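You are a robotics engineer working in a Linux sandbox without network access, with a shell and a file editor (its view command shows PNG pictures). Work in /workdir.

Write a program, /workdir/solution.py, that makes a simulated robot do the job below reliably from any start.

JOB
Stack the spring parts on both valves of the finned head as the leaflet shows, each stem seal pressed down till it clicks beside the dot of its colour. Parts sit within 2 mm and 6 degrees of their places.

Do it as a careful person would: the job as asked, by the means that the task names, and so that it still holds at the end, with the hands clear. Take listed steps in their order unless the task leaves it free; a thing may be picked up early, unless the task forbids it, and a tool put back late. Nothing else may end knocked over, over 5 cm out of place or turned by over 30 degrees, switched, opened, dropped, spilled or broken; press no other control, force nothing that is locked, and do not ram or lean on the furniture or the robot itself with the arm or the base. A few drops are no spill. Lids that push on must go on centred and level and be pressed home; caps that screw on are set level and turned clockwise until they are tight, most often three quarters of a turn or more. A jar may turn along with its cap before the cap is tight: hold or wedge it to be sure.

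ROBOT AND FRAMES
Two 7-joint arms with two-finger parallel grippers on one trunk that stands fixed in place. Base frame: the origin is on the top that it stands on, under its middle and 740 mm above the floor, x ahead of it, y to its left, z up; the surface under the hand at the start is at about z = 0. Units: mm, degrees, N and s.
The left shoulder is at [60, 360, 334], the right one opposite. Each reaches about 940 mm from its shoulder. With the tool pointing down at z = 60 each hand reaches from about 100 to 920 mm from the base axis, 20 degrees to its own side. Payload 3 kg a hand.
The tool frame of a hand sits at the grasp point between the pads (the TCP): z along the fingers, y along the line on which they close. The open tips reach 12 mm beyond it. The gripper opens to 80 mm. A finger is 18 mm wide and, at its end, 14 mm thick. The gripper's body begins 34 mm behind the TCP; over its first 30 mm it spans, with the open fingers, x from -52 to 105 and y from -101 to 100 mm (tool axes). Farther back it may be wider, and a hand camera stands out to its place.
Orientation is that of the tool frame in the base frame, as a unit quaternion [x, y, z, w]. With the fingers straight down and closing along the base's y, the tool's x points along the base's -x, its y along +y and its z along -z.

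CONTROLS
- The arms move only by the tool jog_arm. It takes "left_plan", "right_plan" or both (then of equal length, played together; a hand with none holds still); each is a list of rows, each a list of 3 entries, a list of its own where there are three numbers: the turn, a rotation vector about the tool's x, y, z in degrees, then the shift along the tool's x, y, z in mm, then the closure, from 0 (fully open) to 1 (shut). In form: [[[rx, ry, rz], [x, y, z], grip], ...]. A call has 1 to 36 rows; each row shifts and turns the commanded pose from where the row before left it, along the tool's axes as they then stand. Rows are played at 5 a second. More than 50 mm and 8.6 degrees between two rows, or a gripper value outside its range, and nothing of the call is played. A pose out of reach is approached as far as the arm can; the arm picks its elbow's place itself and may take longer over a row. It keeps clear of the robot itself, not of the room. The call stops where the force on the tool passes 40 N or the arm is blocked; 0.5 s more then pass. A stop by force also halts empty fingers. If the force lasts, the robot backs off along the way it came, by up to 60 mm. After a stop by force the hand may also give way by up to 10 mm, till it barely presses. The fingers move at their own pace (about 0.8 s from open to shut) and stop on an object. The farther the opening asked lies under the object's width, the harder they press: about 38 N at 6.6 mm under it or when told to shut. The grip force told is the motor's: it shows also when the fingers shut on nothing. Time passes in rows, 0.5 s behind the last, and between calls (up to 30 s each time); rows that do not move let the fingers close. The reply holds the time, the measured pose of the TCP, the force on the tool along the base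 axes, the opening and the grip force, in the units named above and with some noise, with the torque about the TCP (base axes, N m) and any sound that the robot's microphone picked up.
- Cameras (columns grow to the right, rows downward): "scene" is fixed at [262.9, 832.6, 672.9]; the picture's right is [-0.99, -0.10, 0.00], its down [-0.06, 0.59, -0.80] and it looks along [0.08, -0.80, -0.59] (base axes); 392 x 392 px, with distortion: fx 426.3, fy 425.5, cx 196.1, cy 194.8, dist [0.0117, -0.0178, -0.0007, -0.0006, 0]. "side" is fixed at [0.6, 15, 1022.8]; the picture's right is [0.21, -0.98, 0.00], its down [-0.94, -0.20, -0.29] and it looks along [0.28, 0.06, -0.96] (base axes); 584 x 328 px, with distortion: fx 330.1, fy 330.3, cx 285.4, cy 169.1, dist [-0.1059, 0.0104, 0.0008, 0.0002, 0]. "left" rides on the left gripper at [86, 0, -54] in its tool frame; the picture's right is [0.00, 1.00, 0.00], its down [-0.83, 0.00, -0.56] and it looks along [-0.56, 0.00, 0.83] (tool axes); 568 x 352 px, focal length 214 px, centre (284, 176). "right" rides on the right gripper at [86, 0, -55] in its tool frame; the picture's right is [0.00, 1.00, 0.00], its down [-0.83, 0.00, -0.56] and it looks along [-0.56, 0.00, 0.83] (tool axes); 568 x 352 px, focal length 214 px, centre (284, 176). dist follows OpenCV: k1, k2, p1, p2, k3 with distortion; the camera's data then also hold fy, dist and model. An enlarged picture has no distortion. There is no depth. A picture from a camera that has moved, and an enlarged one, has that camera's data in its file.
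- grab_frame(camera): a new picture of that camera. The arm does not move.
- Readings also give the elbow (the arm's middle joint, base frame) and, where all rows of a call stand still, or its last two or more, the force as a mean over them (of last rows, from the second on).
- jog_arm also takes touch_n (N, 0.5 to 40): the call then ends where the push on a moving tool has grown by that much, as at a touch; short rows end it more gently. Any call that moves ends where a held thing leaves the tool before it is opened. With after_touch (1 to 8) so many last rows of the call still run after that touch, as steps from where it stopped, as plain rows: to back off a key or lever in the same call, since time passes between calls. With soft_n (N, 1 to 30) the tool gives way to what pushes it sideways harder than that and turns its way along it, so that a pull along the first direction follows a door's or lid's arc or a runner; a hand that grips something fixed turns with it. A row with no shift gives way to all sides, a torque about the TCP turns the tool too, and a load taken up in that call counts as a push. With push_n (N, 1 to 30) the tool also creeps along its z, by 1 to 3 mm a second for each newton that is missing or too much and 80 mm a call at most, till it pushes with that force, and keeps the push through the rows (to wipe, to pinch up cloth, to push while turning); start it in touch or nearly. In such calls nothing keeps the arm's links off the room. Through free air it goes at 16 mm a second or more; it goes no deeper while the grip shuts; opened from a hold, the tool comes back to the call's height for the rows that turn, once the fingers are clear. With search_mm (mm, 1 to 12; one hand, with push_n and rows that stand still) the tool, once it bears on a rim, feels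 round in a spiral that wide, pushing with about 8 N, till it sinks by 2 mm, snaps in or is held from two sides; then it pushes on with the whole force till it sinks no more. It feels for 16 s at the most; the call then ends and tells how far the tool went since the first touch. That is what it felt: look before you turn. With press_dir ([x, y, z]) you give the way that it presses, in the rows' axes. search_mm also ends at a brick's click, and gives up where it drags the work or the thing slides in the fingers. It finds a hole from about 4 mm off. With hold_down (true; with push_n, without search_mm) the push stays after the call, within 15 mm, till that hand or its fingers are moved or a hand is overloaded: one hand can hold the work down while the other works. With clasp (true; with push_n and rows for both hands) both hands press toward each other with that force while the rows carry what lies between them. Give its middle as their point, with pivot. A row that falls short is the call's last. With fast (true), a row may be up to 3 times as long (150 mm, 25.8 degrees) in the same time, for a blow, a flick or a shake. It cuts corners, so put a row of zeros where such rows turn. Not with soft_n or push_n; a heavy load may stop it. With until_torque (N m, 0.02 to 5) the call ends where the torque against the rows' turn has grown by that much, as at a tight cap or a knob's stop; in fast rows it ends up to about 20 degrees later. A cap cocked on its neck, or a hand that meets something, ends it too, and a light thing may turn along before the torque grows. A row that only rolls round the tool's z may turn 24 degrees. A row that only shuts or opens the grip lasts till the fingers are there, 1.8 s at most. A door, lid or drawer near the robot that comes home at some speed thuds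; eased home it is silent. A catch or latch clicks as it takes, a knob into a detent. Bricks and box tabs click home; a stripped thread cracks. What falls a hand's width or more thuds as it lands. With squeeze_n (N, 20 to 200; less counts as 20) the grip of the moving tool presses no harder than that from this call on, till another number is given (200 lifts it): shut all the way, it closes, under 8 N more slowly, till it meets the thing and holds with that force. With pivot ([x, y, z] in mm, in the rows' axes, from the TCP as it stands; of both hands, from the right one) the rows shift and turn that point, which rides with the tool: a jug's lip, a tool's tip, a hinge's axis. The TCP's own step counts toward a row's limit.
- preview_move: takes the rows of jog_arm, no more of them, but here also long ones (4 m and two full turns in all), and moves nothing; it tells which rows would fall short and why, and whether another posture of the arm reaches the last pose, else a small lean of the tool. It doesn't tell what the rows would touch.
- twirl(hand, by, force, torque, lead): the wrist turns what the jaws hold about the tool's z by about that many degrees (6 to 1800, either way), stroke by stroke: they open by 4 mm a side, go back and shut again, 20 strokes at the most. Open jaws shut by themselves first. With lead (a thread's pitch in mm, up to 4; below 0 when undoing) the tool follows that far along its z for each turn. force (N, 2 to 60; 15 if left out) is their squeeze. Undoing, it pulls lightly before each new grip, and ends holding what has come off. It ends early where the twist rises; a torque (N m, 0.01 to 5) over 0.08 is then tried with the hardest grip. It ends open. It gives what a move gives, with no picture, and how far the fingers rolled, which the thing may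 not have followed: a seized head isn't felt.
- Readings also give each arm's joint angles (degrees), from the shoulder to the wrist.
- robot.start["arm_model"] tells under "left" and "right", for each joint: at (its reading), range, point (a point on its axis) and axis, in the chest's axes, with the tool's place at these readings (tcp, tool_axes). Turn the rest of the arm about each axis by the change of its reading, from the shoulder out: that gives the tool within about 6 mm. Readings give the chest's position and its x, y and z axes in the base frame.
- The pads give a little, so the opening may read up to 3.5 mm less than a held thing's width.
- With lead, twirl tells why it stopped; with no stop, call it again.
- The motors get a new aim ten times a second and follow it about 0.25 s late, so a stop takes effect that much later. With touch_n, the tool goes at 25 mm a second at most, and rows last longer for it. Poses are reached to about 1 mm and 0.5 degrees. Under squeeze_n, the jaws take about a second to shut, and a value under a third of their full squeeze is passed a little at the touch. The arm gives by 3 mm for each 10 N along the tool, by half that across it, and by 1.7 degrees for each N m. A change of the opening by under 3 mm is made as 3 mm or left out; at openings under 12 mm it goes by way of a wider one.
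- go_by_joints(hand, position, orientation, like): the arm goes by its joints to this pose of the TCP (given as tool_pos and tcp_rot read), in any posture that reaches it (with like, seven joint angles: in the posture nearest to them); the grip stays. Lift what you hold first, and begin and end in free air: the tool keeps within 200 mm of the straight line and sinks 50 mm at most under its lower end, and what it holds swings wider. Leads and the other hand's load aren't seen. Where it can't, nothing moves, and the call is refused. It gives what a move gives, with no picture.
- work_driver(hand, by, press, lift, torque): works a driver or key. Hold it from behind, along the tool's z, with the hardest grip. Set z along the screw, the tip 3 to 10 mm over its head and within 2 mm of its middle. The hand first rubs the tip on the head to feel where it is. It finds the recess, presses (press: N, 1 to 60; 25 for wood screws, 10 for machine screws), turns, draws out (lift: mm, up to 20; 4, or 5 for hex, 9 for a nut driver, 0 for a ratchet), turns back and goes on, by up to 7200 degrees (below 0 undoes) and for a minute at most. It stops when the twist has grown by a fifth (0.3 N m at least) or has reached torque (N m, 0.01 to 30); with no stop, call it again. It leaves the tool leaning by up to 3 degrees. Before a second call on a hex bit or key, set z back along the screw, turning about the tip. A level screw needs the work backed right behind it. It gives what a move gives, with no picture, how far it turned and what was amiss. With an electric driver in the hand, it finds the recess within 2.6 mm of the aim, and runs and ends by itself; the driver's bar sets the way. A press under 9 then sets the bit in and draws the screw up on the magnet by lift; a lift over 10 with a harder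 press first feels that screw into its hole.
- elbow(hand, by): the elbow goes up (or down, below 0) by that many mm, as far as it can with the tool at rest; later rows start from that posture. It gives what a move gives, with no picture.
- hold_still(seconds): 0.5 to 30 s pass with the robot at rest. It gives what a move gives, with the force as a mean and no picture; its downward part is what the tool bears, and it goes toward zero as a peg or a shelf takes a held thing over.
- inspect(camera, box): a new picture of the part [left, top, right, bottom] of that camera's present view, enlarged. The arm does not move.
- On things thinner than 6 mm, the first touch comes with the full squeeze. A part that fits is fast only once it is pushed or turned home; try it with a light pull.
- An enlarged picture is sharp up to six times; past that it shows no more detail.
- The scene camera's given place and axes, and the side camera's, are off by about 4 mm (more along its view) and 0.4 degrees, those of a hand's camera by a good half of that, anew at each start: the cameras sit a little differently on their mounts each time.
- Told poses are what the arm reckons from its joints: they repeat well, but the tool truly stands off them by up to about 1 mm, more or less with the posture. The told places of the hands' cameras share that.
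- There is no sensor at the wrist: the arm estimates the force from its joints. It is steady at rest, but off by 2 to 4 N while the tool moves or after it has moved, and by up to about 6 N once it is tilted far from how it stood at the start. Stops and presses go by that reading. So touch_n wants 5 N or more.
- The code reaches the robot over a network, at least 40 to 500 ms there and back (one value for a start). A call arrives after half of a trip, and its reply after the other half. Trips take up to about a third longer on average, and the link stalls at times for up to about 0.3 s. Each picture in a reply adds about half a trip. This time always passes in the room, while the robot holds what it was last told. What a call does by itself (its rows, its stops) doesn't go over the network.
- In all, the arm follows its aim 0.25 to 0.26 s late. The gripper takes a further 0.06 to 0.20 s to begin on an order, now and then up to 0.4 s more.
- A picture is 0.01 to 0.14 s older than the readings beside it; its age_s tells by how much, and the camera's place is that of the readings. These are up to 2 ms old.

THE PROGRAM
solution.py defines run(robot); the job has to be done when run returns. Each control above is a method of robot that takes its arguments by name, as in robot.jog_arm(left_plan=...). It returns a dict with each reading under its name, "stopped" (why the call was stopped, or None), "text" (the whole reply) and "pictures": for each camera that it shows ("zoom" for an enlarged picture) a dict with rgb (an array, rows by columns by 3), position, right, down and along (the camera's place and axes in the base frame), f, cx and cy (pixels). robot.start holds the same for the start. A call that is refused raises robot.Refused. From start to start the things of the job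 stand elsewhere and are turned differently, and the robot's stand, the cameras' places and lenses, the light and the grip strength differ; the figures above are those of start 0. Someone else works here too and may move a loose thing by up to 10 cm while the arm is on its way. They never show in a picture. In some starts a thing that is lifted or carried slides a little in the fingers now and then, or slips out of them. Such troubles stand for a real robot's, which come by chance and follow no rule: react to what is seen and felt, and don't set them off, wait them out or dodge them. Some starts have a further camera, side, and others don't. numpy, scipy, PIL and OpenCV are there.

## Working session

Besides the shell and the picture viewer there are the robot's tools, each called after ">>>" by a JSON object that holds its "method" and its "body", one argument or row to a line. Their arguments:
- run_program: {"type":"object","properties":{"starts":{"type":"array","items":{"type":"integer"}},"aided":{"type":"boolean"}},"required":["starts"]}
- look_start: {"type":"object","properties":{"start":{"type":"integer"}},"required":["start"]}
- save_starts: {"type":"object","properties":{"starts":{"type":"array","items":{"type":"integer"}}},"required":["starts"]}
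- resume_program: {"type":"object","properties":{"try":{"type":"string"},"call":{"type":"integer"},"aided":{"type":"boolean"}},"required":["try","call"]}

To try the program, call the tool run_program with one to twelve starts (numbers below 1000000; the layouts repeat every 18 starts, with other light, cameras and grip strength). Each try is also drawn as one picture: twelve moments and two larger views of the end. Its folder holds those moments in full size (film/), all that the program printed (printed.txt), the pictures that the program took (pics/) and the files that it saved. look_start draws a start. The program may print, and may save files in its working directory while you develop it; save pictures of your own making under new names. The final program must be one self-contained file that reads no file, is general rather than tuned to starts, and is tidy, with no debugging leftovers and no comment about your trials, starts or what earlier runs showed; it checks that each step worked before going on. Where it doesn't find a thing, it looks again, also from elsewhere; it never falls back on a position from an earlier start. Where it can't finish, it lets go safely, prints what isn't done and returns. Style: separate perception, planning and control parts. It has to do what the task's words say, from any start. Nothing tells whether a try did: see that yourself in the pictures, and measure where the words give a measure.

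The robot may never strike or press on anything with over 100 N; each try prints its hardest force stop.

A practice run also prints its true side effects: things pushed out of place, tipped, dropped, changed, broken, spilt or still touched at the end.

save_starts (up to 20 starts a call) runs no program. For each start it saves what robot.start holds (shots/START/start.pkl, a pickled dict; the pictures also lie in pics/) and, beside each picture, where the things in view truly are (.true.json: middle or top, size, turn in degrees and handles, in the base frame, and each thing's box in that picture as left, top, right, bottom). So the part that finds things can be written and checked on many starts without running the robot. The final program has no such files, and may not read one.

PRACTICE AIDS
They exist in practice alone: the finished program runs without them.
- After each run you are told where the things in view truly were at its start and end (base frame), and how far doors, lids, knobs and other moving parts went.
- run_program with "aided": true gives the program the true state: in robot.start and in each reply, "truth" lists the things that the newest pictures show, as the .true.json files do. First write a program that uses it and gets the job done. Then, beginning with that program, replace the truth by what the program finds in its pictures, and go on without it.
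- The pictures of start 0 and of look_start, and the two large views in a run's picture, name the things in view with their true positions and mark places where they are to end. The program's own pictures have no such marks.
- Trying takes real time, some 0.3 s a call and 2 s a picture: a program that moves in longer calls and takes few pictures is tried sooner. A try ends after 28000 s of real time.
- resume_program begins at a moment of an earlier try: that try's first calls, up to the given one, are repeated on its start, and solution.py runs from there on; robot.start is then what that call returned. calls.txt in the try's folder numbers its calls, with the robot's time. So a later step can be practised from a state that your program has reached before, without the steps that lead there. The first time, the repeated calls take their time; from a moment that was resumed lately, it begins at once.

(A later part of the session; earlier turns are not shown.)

```bash
cd /workdir && ls && cat mk.sh && wc -l src/*.py && cat src/a_geometry.py src/b_models.py
```

```text
_all.py
cal14.npz
cal8_left.npy
cal8_right.npy
calls.py
dd.py
dev.py
geo.py
lib0.py
mk.sh
mont.py
pic.py
pics
pins.pkl
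rl.py
runs
shots
solution.py
src
src_v1
start0
t_a.py
t_ba.py
t_ba2.py
t_c.py
t_d.py
t_drop.py
t_e.py
t_g.py
t_h.py
t_head.py
t_i.py
t_list.py
t_m.py
t_m2.py
t_m3.py
t_m4.py
t_m5.py
t_mont.py
t_n.py
t_o.py
t_p.py
t_s.py
t_t.py
t_v.py
v
#!/bin/sh
cd /workdir
if [ "$1" = final ]; then cat src/[a-y]_*.py > solution.py; else cat src/[a-z]_*.py > solution.py; fi
python -c "import solution" && wc -l solution.py
   99 src/a_geometry.py
  241 src/b_models.py
  372 src/c_fit.py
  299 src/d_plan.py
  128 src/e_arm.py
  280 src/f_job.py
   73 src/z_dev.py
 1492 total
"""Stack the spring parts on both valves of the finned head.

The leaflet's order is: seats, stem seals (each pressed till it clicks, beside the dot of its
colour), inner springs, outer springs, retainers.

The file has five parts: geometry, the models of the things, perception (pictures to poses),
planning (poses to clear ways) and control (the arms, and the job itself).
Units are mm, degrees, N and s. Poses are in the base frame unless a name says otherwise.
"""
from dataclasses import dataclass
from functools import cached_property
from itertools import combinations, product

import cv2
import numpy as np
from scipy.optimize import least_squares
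from scipy.spatial.transform import Rotation


# ======================================================================================
# Geometry
# ======================================================================================

X, Y, Z = np.eye(3)


def vec(*values):
    return np.array(values, float)


def unit(v):
    return v / np.maximum(np.linalg.norm(v, axis=-1, keepdims=True), 1e-9)


def norm(v):
    return float(np.linalg.norm(v))


def turn(rotvec):
    """The rotation matrix of a rotation vector in degrees."""
    return Rotation.from_rotvec(np.radians(rotvec)).as_matrix()


def rotvec(matrix):
    return np.degrees(Rotation.from_matrix(matrix).as_rotvec())


def swing(a, b):
    """The smallest rotation that takes the unit vector a to b."""
    axis = np.cross(a, b)
    return turn(unit(axis) * np.degrees(np.arctan2(norm(axis), a @ b)))


def angle_between(a, b):
    return float(np.degrees(np.arccos(np.clip(a @ b, -1, 1))))


def bearing(v):
    return float(np.degrees(np.arctan2(v[1], v[0])))


def wrapped(angle):
    return (angle + 180.0) % 360.0 - 180.0


class Pose:
    """A rigid frame. pose @ other chains two frames; pose @ points carries points out of it."""

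    def __init__(self, p=(0, 0, 0), R=None):
        self.p = np.array(p, float)
        self.R = np.eye(3) if R is None else np.array(R, float)

    def __matmul__(self, other):
        if isinstance(other, Pose):
            return Pose(self.R @ other.p + self.p, self.R @ other.R)
        return np.asarray(other, float) @ self.R.T + self.p

    def inv(self):
        return Pose(-self.R.T @ self.p, self.R.T)

    def shifted(self, by):
        return Pose(self.p + by, self.R)

    def turned(self, by):
        """Turned about its own origin by a rotation vector in the outer frame."""
        return Pose(self.p, turn(by) @ self.R)

    @property
    def axis(self):
        return self.R[:, 2]

    @property
    def lean(self):
        """The angle between its z and the vertical."""
        return angle_between(self.axis, Z)

    def flipped(self):
        return Pose(self.p, self.R * (1, -1, -1))


# ======================================================================================
# Models. Each shape tells which points are inside it and which edges it shows to an eye,
# both in its own frame.
# ======================================================================================

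def circle(radius, centre, count):
    """Points on a level circle, and the tangents there."""
    a = np.arange(count) * 2 * np.pi / count
    c, s, zero = np.cos(a), np.sin(a), np.zeros(count)
    return centre + radius * np.stack([c, s, zero], 1), np.stack([-s, c, zero], 1)


def joined(curves):
    return tuple(np.concatenate(parts) for parts in zip(*curves))


class Shape:
    """It lies within a cylinder of its radius and height about its frame's origin."""

    @property
    def extent(self):
        return float(np.hypot(self.radius, self.height / 2))


class Turned(Shape):
    """A solid of revolution, from its section: corners (radius, z), z from its underside."""

    GRAIN = 0.05
    spins, reversible = (0,), False

    def __init__(self, section):
        section = np.array(section, float)
        self.radius, self.height = section[:, 0].max(), np.ptp(section[:, 1])
        self.section = section - (0, self.height / 2)
        size = np.ceil(vec(self.height, self.radius) / self.GRAIN).astype(int) + 2
        filled = cv2.fillPoly(np.zeros(size, np.uint8), [np.rint(section / self.GRAIN).astype(np.int32)], 1)
        self.filled = cv2.erode(filled, np.ones((3, 3)), borderValue=0).astype(bool)
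        self.wall = np.sort(self.section[self.section[:, 0] == self.radius, 1])

    def inside(self, q):
        row = np.rint((q[..., 2] + self.height / 2) / self.GRAIN).astype(int)
        col = np.rint(np.hypot(q[..., 0], q[..., 1]) / self.GRAIN).astype(int)
        rows, cols = self.filled.shape
        return self.filled[np.clip(row, 0, rows - 1), np.clip(col, 0, cols - 1)]

    def edges(self, eye, up):
        curves = [circle(r, z * Z, int(16 + 3.5 * r)) for r, z in self.section]
        distance = np.hypot(eye[0], eye[1])
        if np.ptp(self.wall) > 5 and distance > 2 * self.radius:
            for side in (-1, 1):
                a = np.arctan2(eye[1], eye[0]) + side * np.arccos(self.radius / distance)
                line = [(self.radius * np.cos(a), self.radius * np.sin(a), z)
                        for z in np.arange(self.wall[0] + 0.5, self.wall[1])]
                curves.append((np.array(line), np.tile(Z, (len(line), 1))))
        return joined(curves)

    def skin(self, eye):
        """Points amid its faces."""
        middles = (self.section + np.roll(self.section, 1, 0)) / 2
        lengths = np.linalg.norm(self.section - np.roll(self.section, 1, 0), axis=1)
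        return np.concatenate([circle(r, z * Z, int(r * length / 2) + 1)[0]
                               for (r, z), length in zip(middles, lengths)])


class Coil(Shape):
    """A right-handed spring. The wire's middle line climbs by rise; its end turns climb less."""

    spins, reversible = tuple(range(0, 360, 20)), True

    def __init__(self, radius, height, middle, wire, turns, rise, end_turns, end_rise, shiny=False):
        self.radius, self.height, self.middle, self.wire = radius, height, middle, wire
        self.turns, self.shiny, self.wall = turns, shiny, vec(-height / 2, height / 2)
        self.knots = (vec(0, end_turns, turns - end_turns, turns),
                      vec(0, end_rise, rise - end_rise, rise) - rise / 2)
        t = np.arange(0.02, turns, 1 / 37)
        self.line = self.at(t)
        self.tangents = unit(self.at(t + 0.01) - self.at(t - 0.01))

    def at(self, t):
        a = 2 * np.pi * t
        return np.stack([self.middle * np.cos(a), self.middle * np.sin(a), np.interp(t, *self.knots)], -1)

    def inside(self, q):
        phase = np.arctan2(q[..., 1], q[..., 0]) / (2 * np.pi) % 1
        t = np.rint(np.interp(q[..., 2], *self.knots[::-1]) - phase) + phase
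        t += 1.0 * (t < 0) - 1.0 * (t > self.turns)
        across = np.hypot(q[..., 0], q[..., 1]) - self.middle
        return np.hypot(across, q[..., 2] - np.interp(t, *self.knots)) < 0.93 * self.wire

    def edges(self, eye, up):
        out = unit(np.cross(self.tangents, eye - self.line))
        out, line, tangents = joined([(side * out, self.line, self.tangents) for side in (-1, 1)])
        keep = (out @ up > -0.2) | (not self.shiny)     # a shiny wire's underside mirrors the ground
        return (line + self.wire * out)[keep], tangents[keep]

    def skin(self, eye):
        return self.line + self.wire * unit(eye - self.line)


class Boxes(Shape):
    """Boxes along the frame's axes, each as its ranges in x, y and z."""

    def __init__(self, ranges):
        ranges = np.sort(np.array(ranges, float), axis=2)
        self.middles, self.halves = ranges.mean(2), np.ptp(ranges, axis=2) / 2
        signs = np.array([(x, y, z) for x in (-1, 1) for y in (-1, 1) for z in (-1, 1)])
        self.corners = (self.middles[:, None] + signs * self.halves[:, None]).reshape(-1, 3)
        self.radius, self.height = np.linalg.norm(self.corners, axis=1).max(), 0.0

    def inside(self, q):
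        return np.all(np.abs(q[..., None, :] - self.middles) < self.halves, -1).any(-1)

    def distance(self, q):
        beyond = np.abs(q[..., None, :] - self.middles) - self.halves
        return (np.linalg.norm(np.maximum(beyond, 0), axis=-1) + np.minimum(beyond.max(-1), 0)).min(-1)


TIP, PAD = 12.0, 9.0                            # the fingers' reach beyond the TCP, and half their width
FULL_OPENING = 80.0
HAND_BODY = [((-32, 32), (-102, 102), (-100, -34)),
             ((-53, 0), (-45, 45), (-100, -42)),
             ((0, 107), (-40, 40), (-110, -45)),
             ((-60, 60), (-60, 60), (-280, -100))]


def finger_boxes(opening, travel=0.0):
    """The room that the fingers take up as each shuts by that travel."""
    half = opening / 2
    return [box for side in (-1, 1) for box in (
        ((-PAD - 0.3, PAD + 0.3), side * vec(half - travel - 0.4, half + 14.5), (-7, TIP + 0.3)),
        ((-11, 11), side * vec(half - travel + 7, half + 28), (-37, -7)))]


DECK_Z = 58.0                                   # the head's top face over the table
STEM_TOP = 49.0                                 # over the deck
VALVES = {"red": vec(29, 0, 0), "green": vec(-29, 0, 0)}
DOTS = {colour: valve + (0, -26, 0.15) for colour, valve in VALVES.items()}
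LEAFLET_WIDTH, LEAFLET_TOP = 420.0, vec(135, 0, 265)    # its top, from the middle of its front foot


class Head(Shape):
    """The finned head: origin amid the deck, x from the green valve to the red one."""

    radius, height = 34.0, 100.0
    holes = [vec(x, y, -0.35) for x in (-48, 48) for y in (-27, 27)]

    def inside(self, q):
        r, z = np.hypot(np.abs(q[..., 0]) - VALVES["red"][0], q[..., 1]), q[..., 2]
        return (z > 0) & (z < STEM_TOP + 1) & (r < np.where(z < 15, 7, 4.5))

    def edges(self, eye, up):
        return joined([circle(5.3, dot, 48) for dot in DOTS.values()]
                      + [circle(2.97, hole, 20) for hole in self.holes])


HEAD = Head()


@dataclass(frozen=True, eq=False)
class Kind:
    """A kind of part. Heights are those of its middle."""
    name: str
    shape: object
    tint: object        # how well a colour (red over green, green over blue, lightness) suits it
    least_tint: float
    stock_z: float      # its height in its tray
    hold: float         # how far over its middle the TCP grips it
    bite: float         # the least length of its wall that the pads need
    share: float        # how far up from its middle the fingers may reach when they pass it on
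    take: float         # how far over its middle the other hand's TCP then grips it
    entry: float        # its height over the deck when it comes to the first close fit
    release: float      # its height over the deck when the fingers let it go
    drop: float         # how far short of that they may let it go
    place: float        # its height over the deck when it is in place
    slack: float = 1.8  # how far from that height it may seem to be


def seal_kind(colour, tint):
    section = [(6.1, 0), (7.47, 0), (7.47, 8.5), (7, 9.9), (6.2, 11.2), (5.75, 12), (3.55, 12), (3.55, 7), (6.1, 7)]
    return Kind(f"{colour} stem seal", Turned(section), tint, 0.25, stock_z=11, hold=8, bite=3.5, share=-1.2,
                take=11.6, entry=48, release=13, drop=8, place=13)


SEAT = Kind("spring seat",
            Turned([(6.2, 0), (15.45, 0), (15.45, 2.5), (11.08, 2.5), (11.08, 4), (10.08, 5), (6.2, 5)]),
            lambda u, v, light: np.minimum(v - u, 0.3) + np.minimum(light + 0.1, 0), -0.1,
            stock_z=15.5, hold=8, bite=1.5, share=4, take=8, entry=16.5, release=2.5, drop=7, place=2.5)
SEALS = {"red": seal_kind("red", lambda u, v, light: u - np.abs(v)),
         "green": seal_kind("green", lambda u, v, light: -u + np.minimum(v, 0))}
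INNER = Kind("inner spring", Coil(11, 35, 9.67, 1.0, 7.0, 32.15, 0.9, 1.47, shiny=True),
             lambda u, v, light: 0.5 - np.abs(u) - np.abs(v), 0.05,
             stock_z=22.5, hold=10, bite=10, share=-4, take=13, entry=36.5, release=22.5, drop=4, place=22.5,
             slack=4.5)
OUTER = Kind("outer spring", Coil(15, 40, 13.09, 1.73, 5.6, 37.3, 1.08, 3.4),
             lambda u, v, light: np.minimum(-v, 0.1 - u), 0.2,
             stock_z=25, hold=12, bite=10, share=-4, take=13, entry=60, release=22.5, drop=4, place=22.5)
RETAINER = Kind("spring retainer",
                Turned([(3.9, 0), (8.5, 0), (8.5, 6), (14.43, 6), (14.43, 8.5), (14.05, 9), (5.13, 9)]),
                lambda u, v, light: -0.5 * light - np.abs(u + 0.1) - np.abs(v + 0.05), -0.25,
                stock_z=15.5, hold=10, bite=1.5, share=7, take=10, entry=53.5, release=45.5, drop=2.5, place=41)


class Tray(Shape):
    """A tray: origin under its middle, x along it. Rows of two pegs hold the parts."""

    HALF, RIM, FLOOR = vec(90, 65), 10.0, 5.0
    radius, height = 0.0, 0.0

    def __init__(self, *rows):
        """Each row is its x, its kinds, and the radius and the top of each step of its pegs."""
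        self.slots = [(vec(x, y, 0), kinds) for x, kinds, _ in rows for y in (-28, 28)]
        self.steps = [(vec(x, y, top), radius) for x, _, steps in rows for y in (-28, 28) for radius, top in steps]

    def inside(self, q):
        return np.zeros(q.shape[:-1], bool)

    def outline(self, inset, corner):
        """Points and tangents along the rim's top, that far in from its outside, but for the corners."""
        curves = []
        for (along, across), side in product(((0, 1), (1, 0)), (-1, 1)):
            t, tangent = np.arange(corner - self.HALF[along], self.HALF[along] - corner + 1, 2.5), np.eye(3)[along]
            points = t[:, None] * tangent + side * (self.HALF[across] - inset) * np.eye(3)[across] + self.RIM * Z
            curves.append((points, np.tile(tangent, (len(t), 1))))
        return joined(curves)

    def edges(self, eye, up):
        return joined([self.outline(0, 12), self.outline(3, 12)] + [circle(r, top, 20) for top, r in self.steps])

    def points(self):
        """Points on all that stands out of its floor."""
        return np.concatenate([self.outline(0, 3)[0], self.outline(3, 3)[0]]
                              + [circle(r, top, 16)[0] for top, r in self.steps])


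TRAYS = [Tray((-55, [SEAT], [(10, 13), (5.7, 18)]), (0, list(SEALS.values()), [(5.3, 10), (3, 17)]),
              (55, [RETAINER], [(7.5, 11), (3, 18)])),
         Tray((-35, [INNER], [(7.6, 15)]), (35, [OUTER], [(10.3, 15)]))]

STEPS = [(kind or SEALS[colour], colour) for kind in (SEAT, None, INNER, OUTER, RETAINER) for colour in VALVES]
```

```bash
cd /workdir && cat src/c_fit.py
```

```text
# ======================================================================================
# Perception
# ======================================================================================

def sample(image, uv, how=cv2.INTER_LINEAR):
    uv = np.atleast_2d(uv).astype(np.float32)
    grid = uv if uv.ndim == 3 else uv[:, None]
    values = cv2.remap(image, grid[..., 0], grid[..., 1], how, borderMode=cv2.BORDER_REPLICATE)
    return values if uv.ndim == 3 else values[:, 0]


def told_camera(picture):
    axes = np.array([picture["right"], picture["down"], picture["along"]], float).T
    left, _, right = np.linalg.svd(axes)
    return Pose(picture["position"], left @ right)


class View:
    """A hand camera's picture, with the pose of the camera."""

    def __init__(self, picture, correction, screens=()):
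        self.rgb = np.asarray(picture["rgb"], np.float32)
        self.f = float(picture["f"])
        self.centre = vec(picture["cx"], picture["cy"]) - 0.5
        self.told = told_camera(picture)
        self.camera = self.told @ correction
        self.screens = list(screens)            # (shape, pose) of things that hide others

    def project(self, points):
        q = (np.asarray(points, float) - self.camera.p) @ self.camera.R
        return self.centre + self.f * q[..., :2] / np.maximum(q[..., 2:], 1e-3)

    def rays(self, uv):
        xy = (np.asarray(uv, float) - self.centre) / self.f
        return np.concatenate([xy, np.ones_like(xy[..., :1])], -1) @ self.camera.R.T

    def on_level(self, uv, z):
        """Where the rays of these pixels meet the height z."""
        rays = self.rays(uv)
        return self.camera.p + rays * (z - self.camera.p[2]) / np.minimum(rays[..., 2:], -1e-3)

    def depth(self, points):
        return (points - self.camera.p) @ self.camera.axis

    def scale(self, point):
        """Pixels per mm at this point."""
        return self.f / max(self.depth(point), 1.0)

    def pull(self, points, directions):
        """How fast the points' pixels go along these picture directions as the points move."""
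        slant = -np.sum(directions * (self.project(points) - self.centre), 1, keepdims=True)
        return np.hstack([self.f * directions, slant]) @ self.camera.R.T / self.depth(points)[:, None]

    def shows(self, uv, margin=3):
        size = self.rgb.shape[1::-1]
        return np.all((uv > margin) & (uv < np.subtract(size, margin + 1)), axis=-1)

    @cached_property
    def smooth(self):
        return cv2.GaussianBlur(self.rgb, (0, 0), 0.7)

    @cached_property
    def edge_field(self):
        """Per pixel, the edge's normal as a doubled angle; its length nears 1 at clear edges."""
        gx, gy = (cv2.Sobel(self.smooth, cv2.CV_32F, *d, scale=1 / 8) for d in ((1, 0), (0, 1)))
        xx, yy, xy = (gx * gx).sum(2), (gy * gy).sum(2), (gx * gy).sum(2)
        size = np.sqrt(xx + yy) + 1e-3
        return np.dstack([xx - yy, 2 * xy]) / (size * (size + 8))[..., None]

    @cached_property
    def colours(self):
        """Per pixel, the logarithms of red over green, of green over blue and of the lightness."""
        r, g, b = np.log(self.rgb + 12).transpose(2, 0, 1)
        return np.dstack([r - g, g - b, g - np.log(140, dtype=np.float32)])


def hidden(points, eye, screens):
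    """Which points lie behind one of the screens, a list of (shape, pose), for this eye."""
    covered = np.zeros(len(points), bool)
    for shape, pose in screens:
        into = pose.inv()
        start = into @ points
        ray = unit(into @ eye - start)
        nearest = -np.sum(start * ray, 1)
        half = np.sqrt(np.maximum(shape.extent ** 2 - np.sum(start ** 2, 1) + nearest ** 2, 0))
        near, far = np.maximum(nearest - half, 0.3), nearest + half
        ask = np.flatnonzero((half > 0) & (far > near) & ~covered)
        steps = near[ask, None] + (far - near)[ask, None] * np.linspace(0, 1, 40) ** 1.3
        covered[ask] = shape.inside(start[ask, None] + steps[..., None] * ray[ask, None]).any(1)
    return covered


def visible_edges(shape, pose, view):
    """The model's edge points that the view should show, their pixels and their normals there."""
    points, tangents = shape.edges(pose.inv() @ view.camera.p, pose.R[2])
    points, tangents = pose @ points, tangents @ pose.R.T
    uv = view.project(points)
    keep = view.shows(uv) & ~hidden(points, view.camera.p, [(shape, pose)] + view.screens)
    along = unit(view.project(points + 0.1 * tangents) - uv)
    return points[keep], uv[keep], along[keep, ::-1] * (1, -1)


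def snap(view, uv, normals, reach):
    """The signed distance to the best edge within reach along each normal, and its weight."""
    step, span = 0.25, 3
    s = np.arange(-reach - (span + 1) * step, reach + (span + 1.5) * step, step)
    profile = sample(view.smooth, uv[:, None] + s[None, :, None] * normals[:, None], cv2.INTER_CUBIC)
    slope = np.linalg.norm(profile[:, 2 * span:] - profile[:, :-2 * span], axis=2) / (2 * span * step)
    before, here, after = slope[:, :-2], slope[:, 1:-1], slope[:, 2:]
    s = s[span + 1:-span - 1]
    peaks = np.where((here >= before) & (here > after), here, 0)
    k, best = np.arange(len(uv)), (np.sqrt(peaks) / (1 + (s / reach) ** 2)).argmax(1)
    a, b, c = before[k, best], here[k, best], after[k, best]
    offset = s[best] + step * np.clip(0.5 * (a - c) / np.minimum(a - 2 * b + c, -1e-6), -1, 1)
    return offset, peaks[k, best] ** 2 / (peaks[k, best] ** 2 + 6.0 ** 2)


def leeway(shift, turns, axes=np.eye(3)):
    """The covariance of a pose that may be off by these shifts and turns along the given axes."""
    both = np.kron(np.eye(2), axes)
    return both @ np.diag(np.square(np.concatenate([np.broadcast_to(shift, 3), np.broadcast_to(turns, 3)]))) @ both.T


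def refine(shape, pose, views, guess, doubt):
    """Move the model till its edges lie on the pictures' edges; doubt is the guess's leeway."""
    stiffness = np.linalg.inv(doubt)
    for reach in (3.5, 3, 2.5, 2, 1.5, 1.5):
        rows, gaps, trust = [np.zeros((0, 6))], [[]], [[]]
        for view in views:
            points, uv, normals = visible_edges(shape, pose, view)
            if len(points):
                offset, weight = snap(view, uv, normals, reach)
                pull = view.pull(points, normals)
                rows.append(np.hstack([pull, np.radians(np.cross(points - pose.p, pull))]))
                gaps.append(offset)
                trust.append(weight)
        rows, gaps, trust = np.concatenate(rows), np.concatenate(gaps), np.concatenate(trust)
        drift = np.concatenate([pose.p - guess.p, rotvec(pose.R @ guess.R.T)])
        step = np.zeros(6)
        for _ in range(5):
            weight = 0.3 * trust / (1 + ((gaps - rows @ step) / (0.5 * reach)) ** 2) ** 2
            step = np.linalg.solve(rows.T * weight @ rows + stiffness, rows.T * weight @ gaps - stiffness @ drift)
        pose = pose.shifted(step[:3]).turned(step[3:])
    return pose


def agreement(shape, pose, view):
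    """From 0 to 1: how much of the model's visible edges the picture has, too."""
    _, uv, normals = visible_edges(shape, pose, view)
    if len(uv) < 25:
        return 0.0
    slack = max(1.0, 0.2 * view.scale(pose.p))
    offset, weight = snap(view, uv, normals, 1.5 * slack)
    field = sample(view.edge_field, uv + offset[:, None] * normals)
    aligned = np.sum(unit(field) * doubled(normals), 1)
    return float(np.mean(weight * np.clip(aligned, 0, 1) ** 2 * np.exp(-(offset / slack) ** 2 / 2)))


def doubled(normals):
    return np.stack([normals[:, 0] ** 2 - normals[:, 1] ** 2, 2 * normals[:, 0] * normals[:, 1]], 1)


@dataclass
class Fit:
    pose: Pose
    score: float


def best_of(fits, count):
    return sorted(fits, key=lambda fit: -fit.score)[:count]


def slide(shape, guesses, view, reach, doubt, sharpness=2.5):
    """For each guess, the best fit within reach mm in the picture, blurred to that many pixels per mm."""
    scale = view.scale(guesses[0].p)
    shrink = min(1.0, sharpness / scale)
    margin = int(reach * scale * shrink) + 1
    field = cv2.resize(view.edge_field, None, fx=shrink, fy=shrink, interpolation=cv2.INTER_AREA)
    field = np.pad(cv2.GaussianBlur(field, (0, 0), 0.7), [(margin, margin + 2)] * 2 + [(0, 0)])
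    fits = []
    for guess in guesses:
        _, uv, normals = visible_edges(shape, guess, view)
        if len(uv) < 25:
            fits.append(Fit(guess, 0.0))
            continue
        cells = np.rint((uv + 0.5) * shrink - 0.5).astype(int)
        (left, top), (right, bottom) = cells.min(0), cells.max(0) + 1
        pattern = np.zeros((bottom - top, right - left, 2), np.float32)
        np.add.at(pattern, (cells[:, 1] - top, cells[:, 0] - left), doubled(normals) / len(uv))
        scores = cv2.matchTemplate(field[top:bottom + 2 * margin, left:right + 2 * margin], pattern, cv2.TM_CCORR)
        _, score, _, best = cv2.minMaxLoc(scores)
        pull, spread = view.pull(np.tile(guess.p, (2, 1)), np.eye(2)), doubt[:3, :3]
        shift = spread @ pull.T @ np.linalg.solve(pull @ spread @ pull.T, (vec(*best) - margin) / shrink)
        fits.append(Fit(guess.shifted(shift), score))
    return fits


def locate(shape, guesses, view, reach, doubt, tries=4):
    """The best fit of the model near any of the guesses."""
    rough = sorted(zip(slide(shape, guesses, view, reach, doubt), guesses), key=lambda pair: -pair[0].score)
    poses = [refine(shape, fit.pose, [view], guess, doubt) for fit, guess in rough[:tries]]
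    return best_of([Fit(pose, agreement(shape, pose, view)) for pose in poses], 1)[0]


def triangulate(shape, guesses, views, reach, sharpness):
    """For each guess, the fit where its matches in two views meet."""
    eyes = np.array([view.camera.p for view in views])
    fits = []
    for pair in zip(*[slide(shape, guesses, view, reach, leeway(1, 1), sharpness) for view in views]):
        rays = unit(np.array([fit.pose.p for fit in pair]) - eyes)
        lengths = np.linalg.lstsq(rays.T * (1, -1), eyes[1] - eyes[0], rcond=None)[0]
        ends = eyes + rays * lengths[:, None]
        score = np.mean([fit.score for fit in pair]) / (1 + (norm(ends[1] - ends[0]) * sharpness / 6) ** 2)
        fits.append(Fit(Pose(ends.mean(0), pair[0].pose.R), score))
    return fits


def attitudes(shape):
    """Orientations all round, close enough together that one of them looks like the thing."""
    return [turn(Z * direction) @ turn(Y * tilt) @ turn(Z * spin)
            for tilt in range(0, 91 if shape.reversible else 181, 15)
            for direction in np.linspace(0, 360, 1 + int(24 * np.sin(np.radians(tilt))), endpoint=False)
            for spin in shape.spins[::6]]


def pin_down(shape, spot, views):
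    """The best fit, in two views, of a part that lies near the spot in any attitude."""
    fits = triangulate(shape, [Pose(spot, R) for R in attitudes(shape)], views, 18, 1.3)
    for count, angle, reach, sharpness in ((14, 7, 3, 1.8), (6, 4, 2, 2.5), (4, 2, 2, 2.5)):
        turns = [turn(vec(x, y, 0) * angle) for x, y in product((0, -1, 1), repeat=2)]
        fits = [best_of(triangulate(shape, [Pose(fit.pose.p, fit.pose.R @ R) for R in turns], views, reach, sharpness), 1)[0]
                for fit in best_of(fits, count)]
    starts = [fit for rough in best_of(fits, 3)
              for fit in best_of(triangulate(shape, spun(shape, rough.pose), views, 6, 2.5), 2)]
    poses = [refine(shape, fit.pose, views, fit.pose, leeway(2, (6, 6, 15), fit.pose.R)) for fit in starts]
    return best_of([Fit(pose, np.mean([agreement(shape, pose, view) for view in views])) for pose in poses], 1)[0]


def spun(shape, pose):
    """The pose, turned about its own axis in all the ways in which the shape looks different."""
    return [pose.turned(pose.axis * spin) for spin in shape.spins]


def tint_of(kind, pose, view):
    """How well the colour on the model's visible faces suits the kind."""
    points = pose @ kind.shape.skin(pose.inv() @ view.camera.p)
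    uv = view.project(points)
    keep = view.shows(uv) & ~hidden(points, view.camera.p, [(kind.shape, pose)] + view.screens)
    return float(np.percentile(kind.tint(*sample(view.colours, uv[keep]).T), 60)) if keep.any() else -np.inf


def recognise(kind, guesses, view, reach, doubt):
    """The pose of a part of this kind near any of the guesses, or None if edges or colour don't suit."""
    fit = locate(kind.shape, guesses, view, reach, doubt)
    return fit.pose if fit.score > 0.45 and tint_of(kind, fit.pose, view) > kind.least_tint else None


class Map:
    """A picture's colours laid out on a level plane, in cells of CELL mm."""

    CELL = 2.0
    XS, YS = np.arange(60, 660, CELL), np.arange(-520, 520, CELL)

    def __init__(self, view, z):
        x, y = np.meshgrid(self.XS, self.YS, indexing="ij")
        self.view, self.points = view, np.dstack([x, y, np.full_like(x, z)])
        uv = view.project(self.points)
        self.seen = view.shows(uv)
        self.colours = sample(view.colours, uv).transpose(2, 0, 1)

    def spots(self, tint, radius, leaflet, count):
        """The places, in front of the leaflet, that suit the tint better than all around them does."""
        suit = np.maximum(tint(*self.colours), 0).astype(np.float32)
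        blurred = cv2.GaussianBlur(suit, (0, 0), 0.45 * radius / self.CELL)
        reach = int((1.6 * radius + 6) / self.CELL)
        ring = cv2.circle(np.zeros((2 * reach + 1,) * 2, np.uint8), (reach, reach), reach, 1)
        contrast = blurred - cv2.dilate(blurred, ring)
        peaks = (contrast == cv2.dilate(contrast, np.ones_like(ring))) & (contrast > 0.015) & self.seen
        peaks &= ~on_leaflet(self.view, self.points, leaflet)
        order = np.argsort(-contrast[peaks])[:count]
        return self.points[peaks][order], contrast[peaks][order]


def on_leaflet(view, points, leaflet):
    """Which points are in line with the leaflet, whose drawings look like the parts."""
    eye, rays = leaflet.inv() @ view.camera.p, (points - view.camera.p) @ leaflet.R
    normal = np.cross(LEAFLET_TOP, Y)
    hits = eye - rays * ((eye @ normal) / np.minimum(rays @ normal, -1e-6))[..., None]
    return (hits[..., 2] > -3) & (np.abs(hits[..., 1]) < LEAFLET_WIDTH / 2 + 8) & (rays @ normal < 0)


def on_head(view, points, head):
    """Which points are in line with the head."""
    levels = [head.inv() @ view.on_level(view.project(points), z) for z in (points[:, 2:], DECK_Z - 8)]
    return np.any([np.all(np.abs(q[:, :2]) < (68, 53), 1) for q in levels], 0)


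def find_leaflet(view):
    """The leaflet's front foot: a straight step, as long as it is wide, from the table's colour to white."""
    plan = Map(view, 0.0)
    warmth = plan.colours[0] + plan.colours[1]
    white = np.clip(1 - 2 * warmth / np.median(warmth[plan.seen]), -1, 1).astype(np.float32)
    white *= plan.seen & (plan.colours[2] > -0.5)
    x, y = np.meshgrid(*[np.arange(-260, 261, Map.CELL)] * 2, indexing="ij")
    best = Fit(None, 0.45)
    for angle in np.arange(-45, 46, 1.5):
        frame = turn(Z * angle)
        back, along = x * frame[0, 0] + y * frame[1, 0], np.abs(x * frame[0, 1] + y * frame[1, 1])
        behind, within = (back > 0) & (back < 8), along < LEAFLET_WIDTH / 2
        paper = behind & within
        table = (back < 0) & (back > -8) & within | behind & ~within & (along < LEAFLET_WIDTH / 2 + 45)
        pattern = (paper / paper.sum() - table / table.sum()).astype(np.float32) / 2
        _, score, _, (col, row) = cv2.minMaxLoc(cv2.filter2D(white, -1, pattern, borderType=cv2.BORDER_CONSTANT))
        if score > best.score:
            best = Fit(Pose(plan.points[row, col], frame), score)
    return best.pose


def head_guesses(view, leaflet):
    """Poses of the head from pairs of a red and a green spot that lie as far apart as its dots."""
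    plan = Map(view, DECK_Z)
    spots = [zip(*plan.spots(SEALS[colour].tint, 5.3, leaflet, 12)) for colour in ("red", "green")]
    pairs = []
    for (red, a), (green, b) in product(*spots):
        misfit = abs(norm(red - green) - norm(DOTS["red"] - DOTS["green"]))
        if misfit < 6:
            frame = turn(Z * bearing(red - green))
            middle = (red + green) / 2 - frame @ (DOTS["red"] + DOTS["green"]) / 2
            pairs.append((min(a, b) / (1 + (misfit / 4) ** 2), Pose(middle, frame)))
    return [pose for _, pose in sorted(pairs, key=lambda pair: -pair[0])]


def fit_head(view, guess, reach, height_doubt):
    guesses = [guess.turned(Z * angle) for angle in np.arange(-0.6 * reach, 0.6 * reach + 0.1, 1.5)]
    fit = locate(HEAD, guesses, view, reach, leeway((20, 20, height_doubt), (0.01, 0.01, 5)), tries=2)
    return fit.pose if fit.score > 0.45 else None


def tray_guesses(tray, parts):
    """Poses of the tray that put any two of the parts on pegs of their kinds."""
    seats = [(part.pose.p * (1, 1, 0), slot) for part in parts for slot, kinds in tray.slots
             if part.kind in kinds and part.pose.lean < 5]
    guesses = []
    for (a, slot_a), (b, slot_b) in combinations(seats, 2):
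        if norm(a - b) > 40 and abs(norm(a - b) - norm(slot_a - slot_b)) < 3:
            frame = turn(Z * (bearing(b - a) - bearing(slot_b - slot_a)))
            guesses.append(Pose((a + b - frame @ (slot_a + slot_b)) / 2, frame))
    return guesses


def calibrate(sightings):
    """Where a hand's camera truly sits, from sightings (view, head) of the head standing still.

    Gives the correction to the told camera pose, and how far in mm the sightings still disagree.
    """
    dots = np.array(list(DOTS.values()))
    seen = [(view, view.project(head @ dots), view.scale(head.p)) for view, head in sightings]

    def misfits(x):
        correction, head = Pose(x[:3], turn(x[3:6])), Pose((x[6], x[7], DECK_Z), turn(Z * x[8]))
        gaps = []
        for view, uv, scale in seen:
            q = (view.told @ correction).inv() @ (head @ dots)
            gaps.append((view.centre + view.f * q[:, :2] / q[:, 2:] - uv).ravel() / scale)
        return np.concatenate(gaps)

    head = sightings[-1][1]
    start = vec(0, 0, 0, 0, 0, 0, head.p[0], head.p[1], bearing(head.R[:, 0]))
    x = least_squares(lambda x: np.concatenate([misfits(x) / 0.12, x[:3] / 2.5, x[3:6] / 0.25]), start).x
    return Pose(x[:3], turn(x[3:6])), float(np.sqrt(np.mean(misfits(x) ** 2)))
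```

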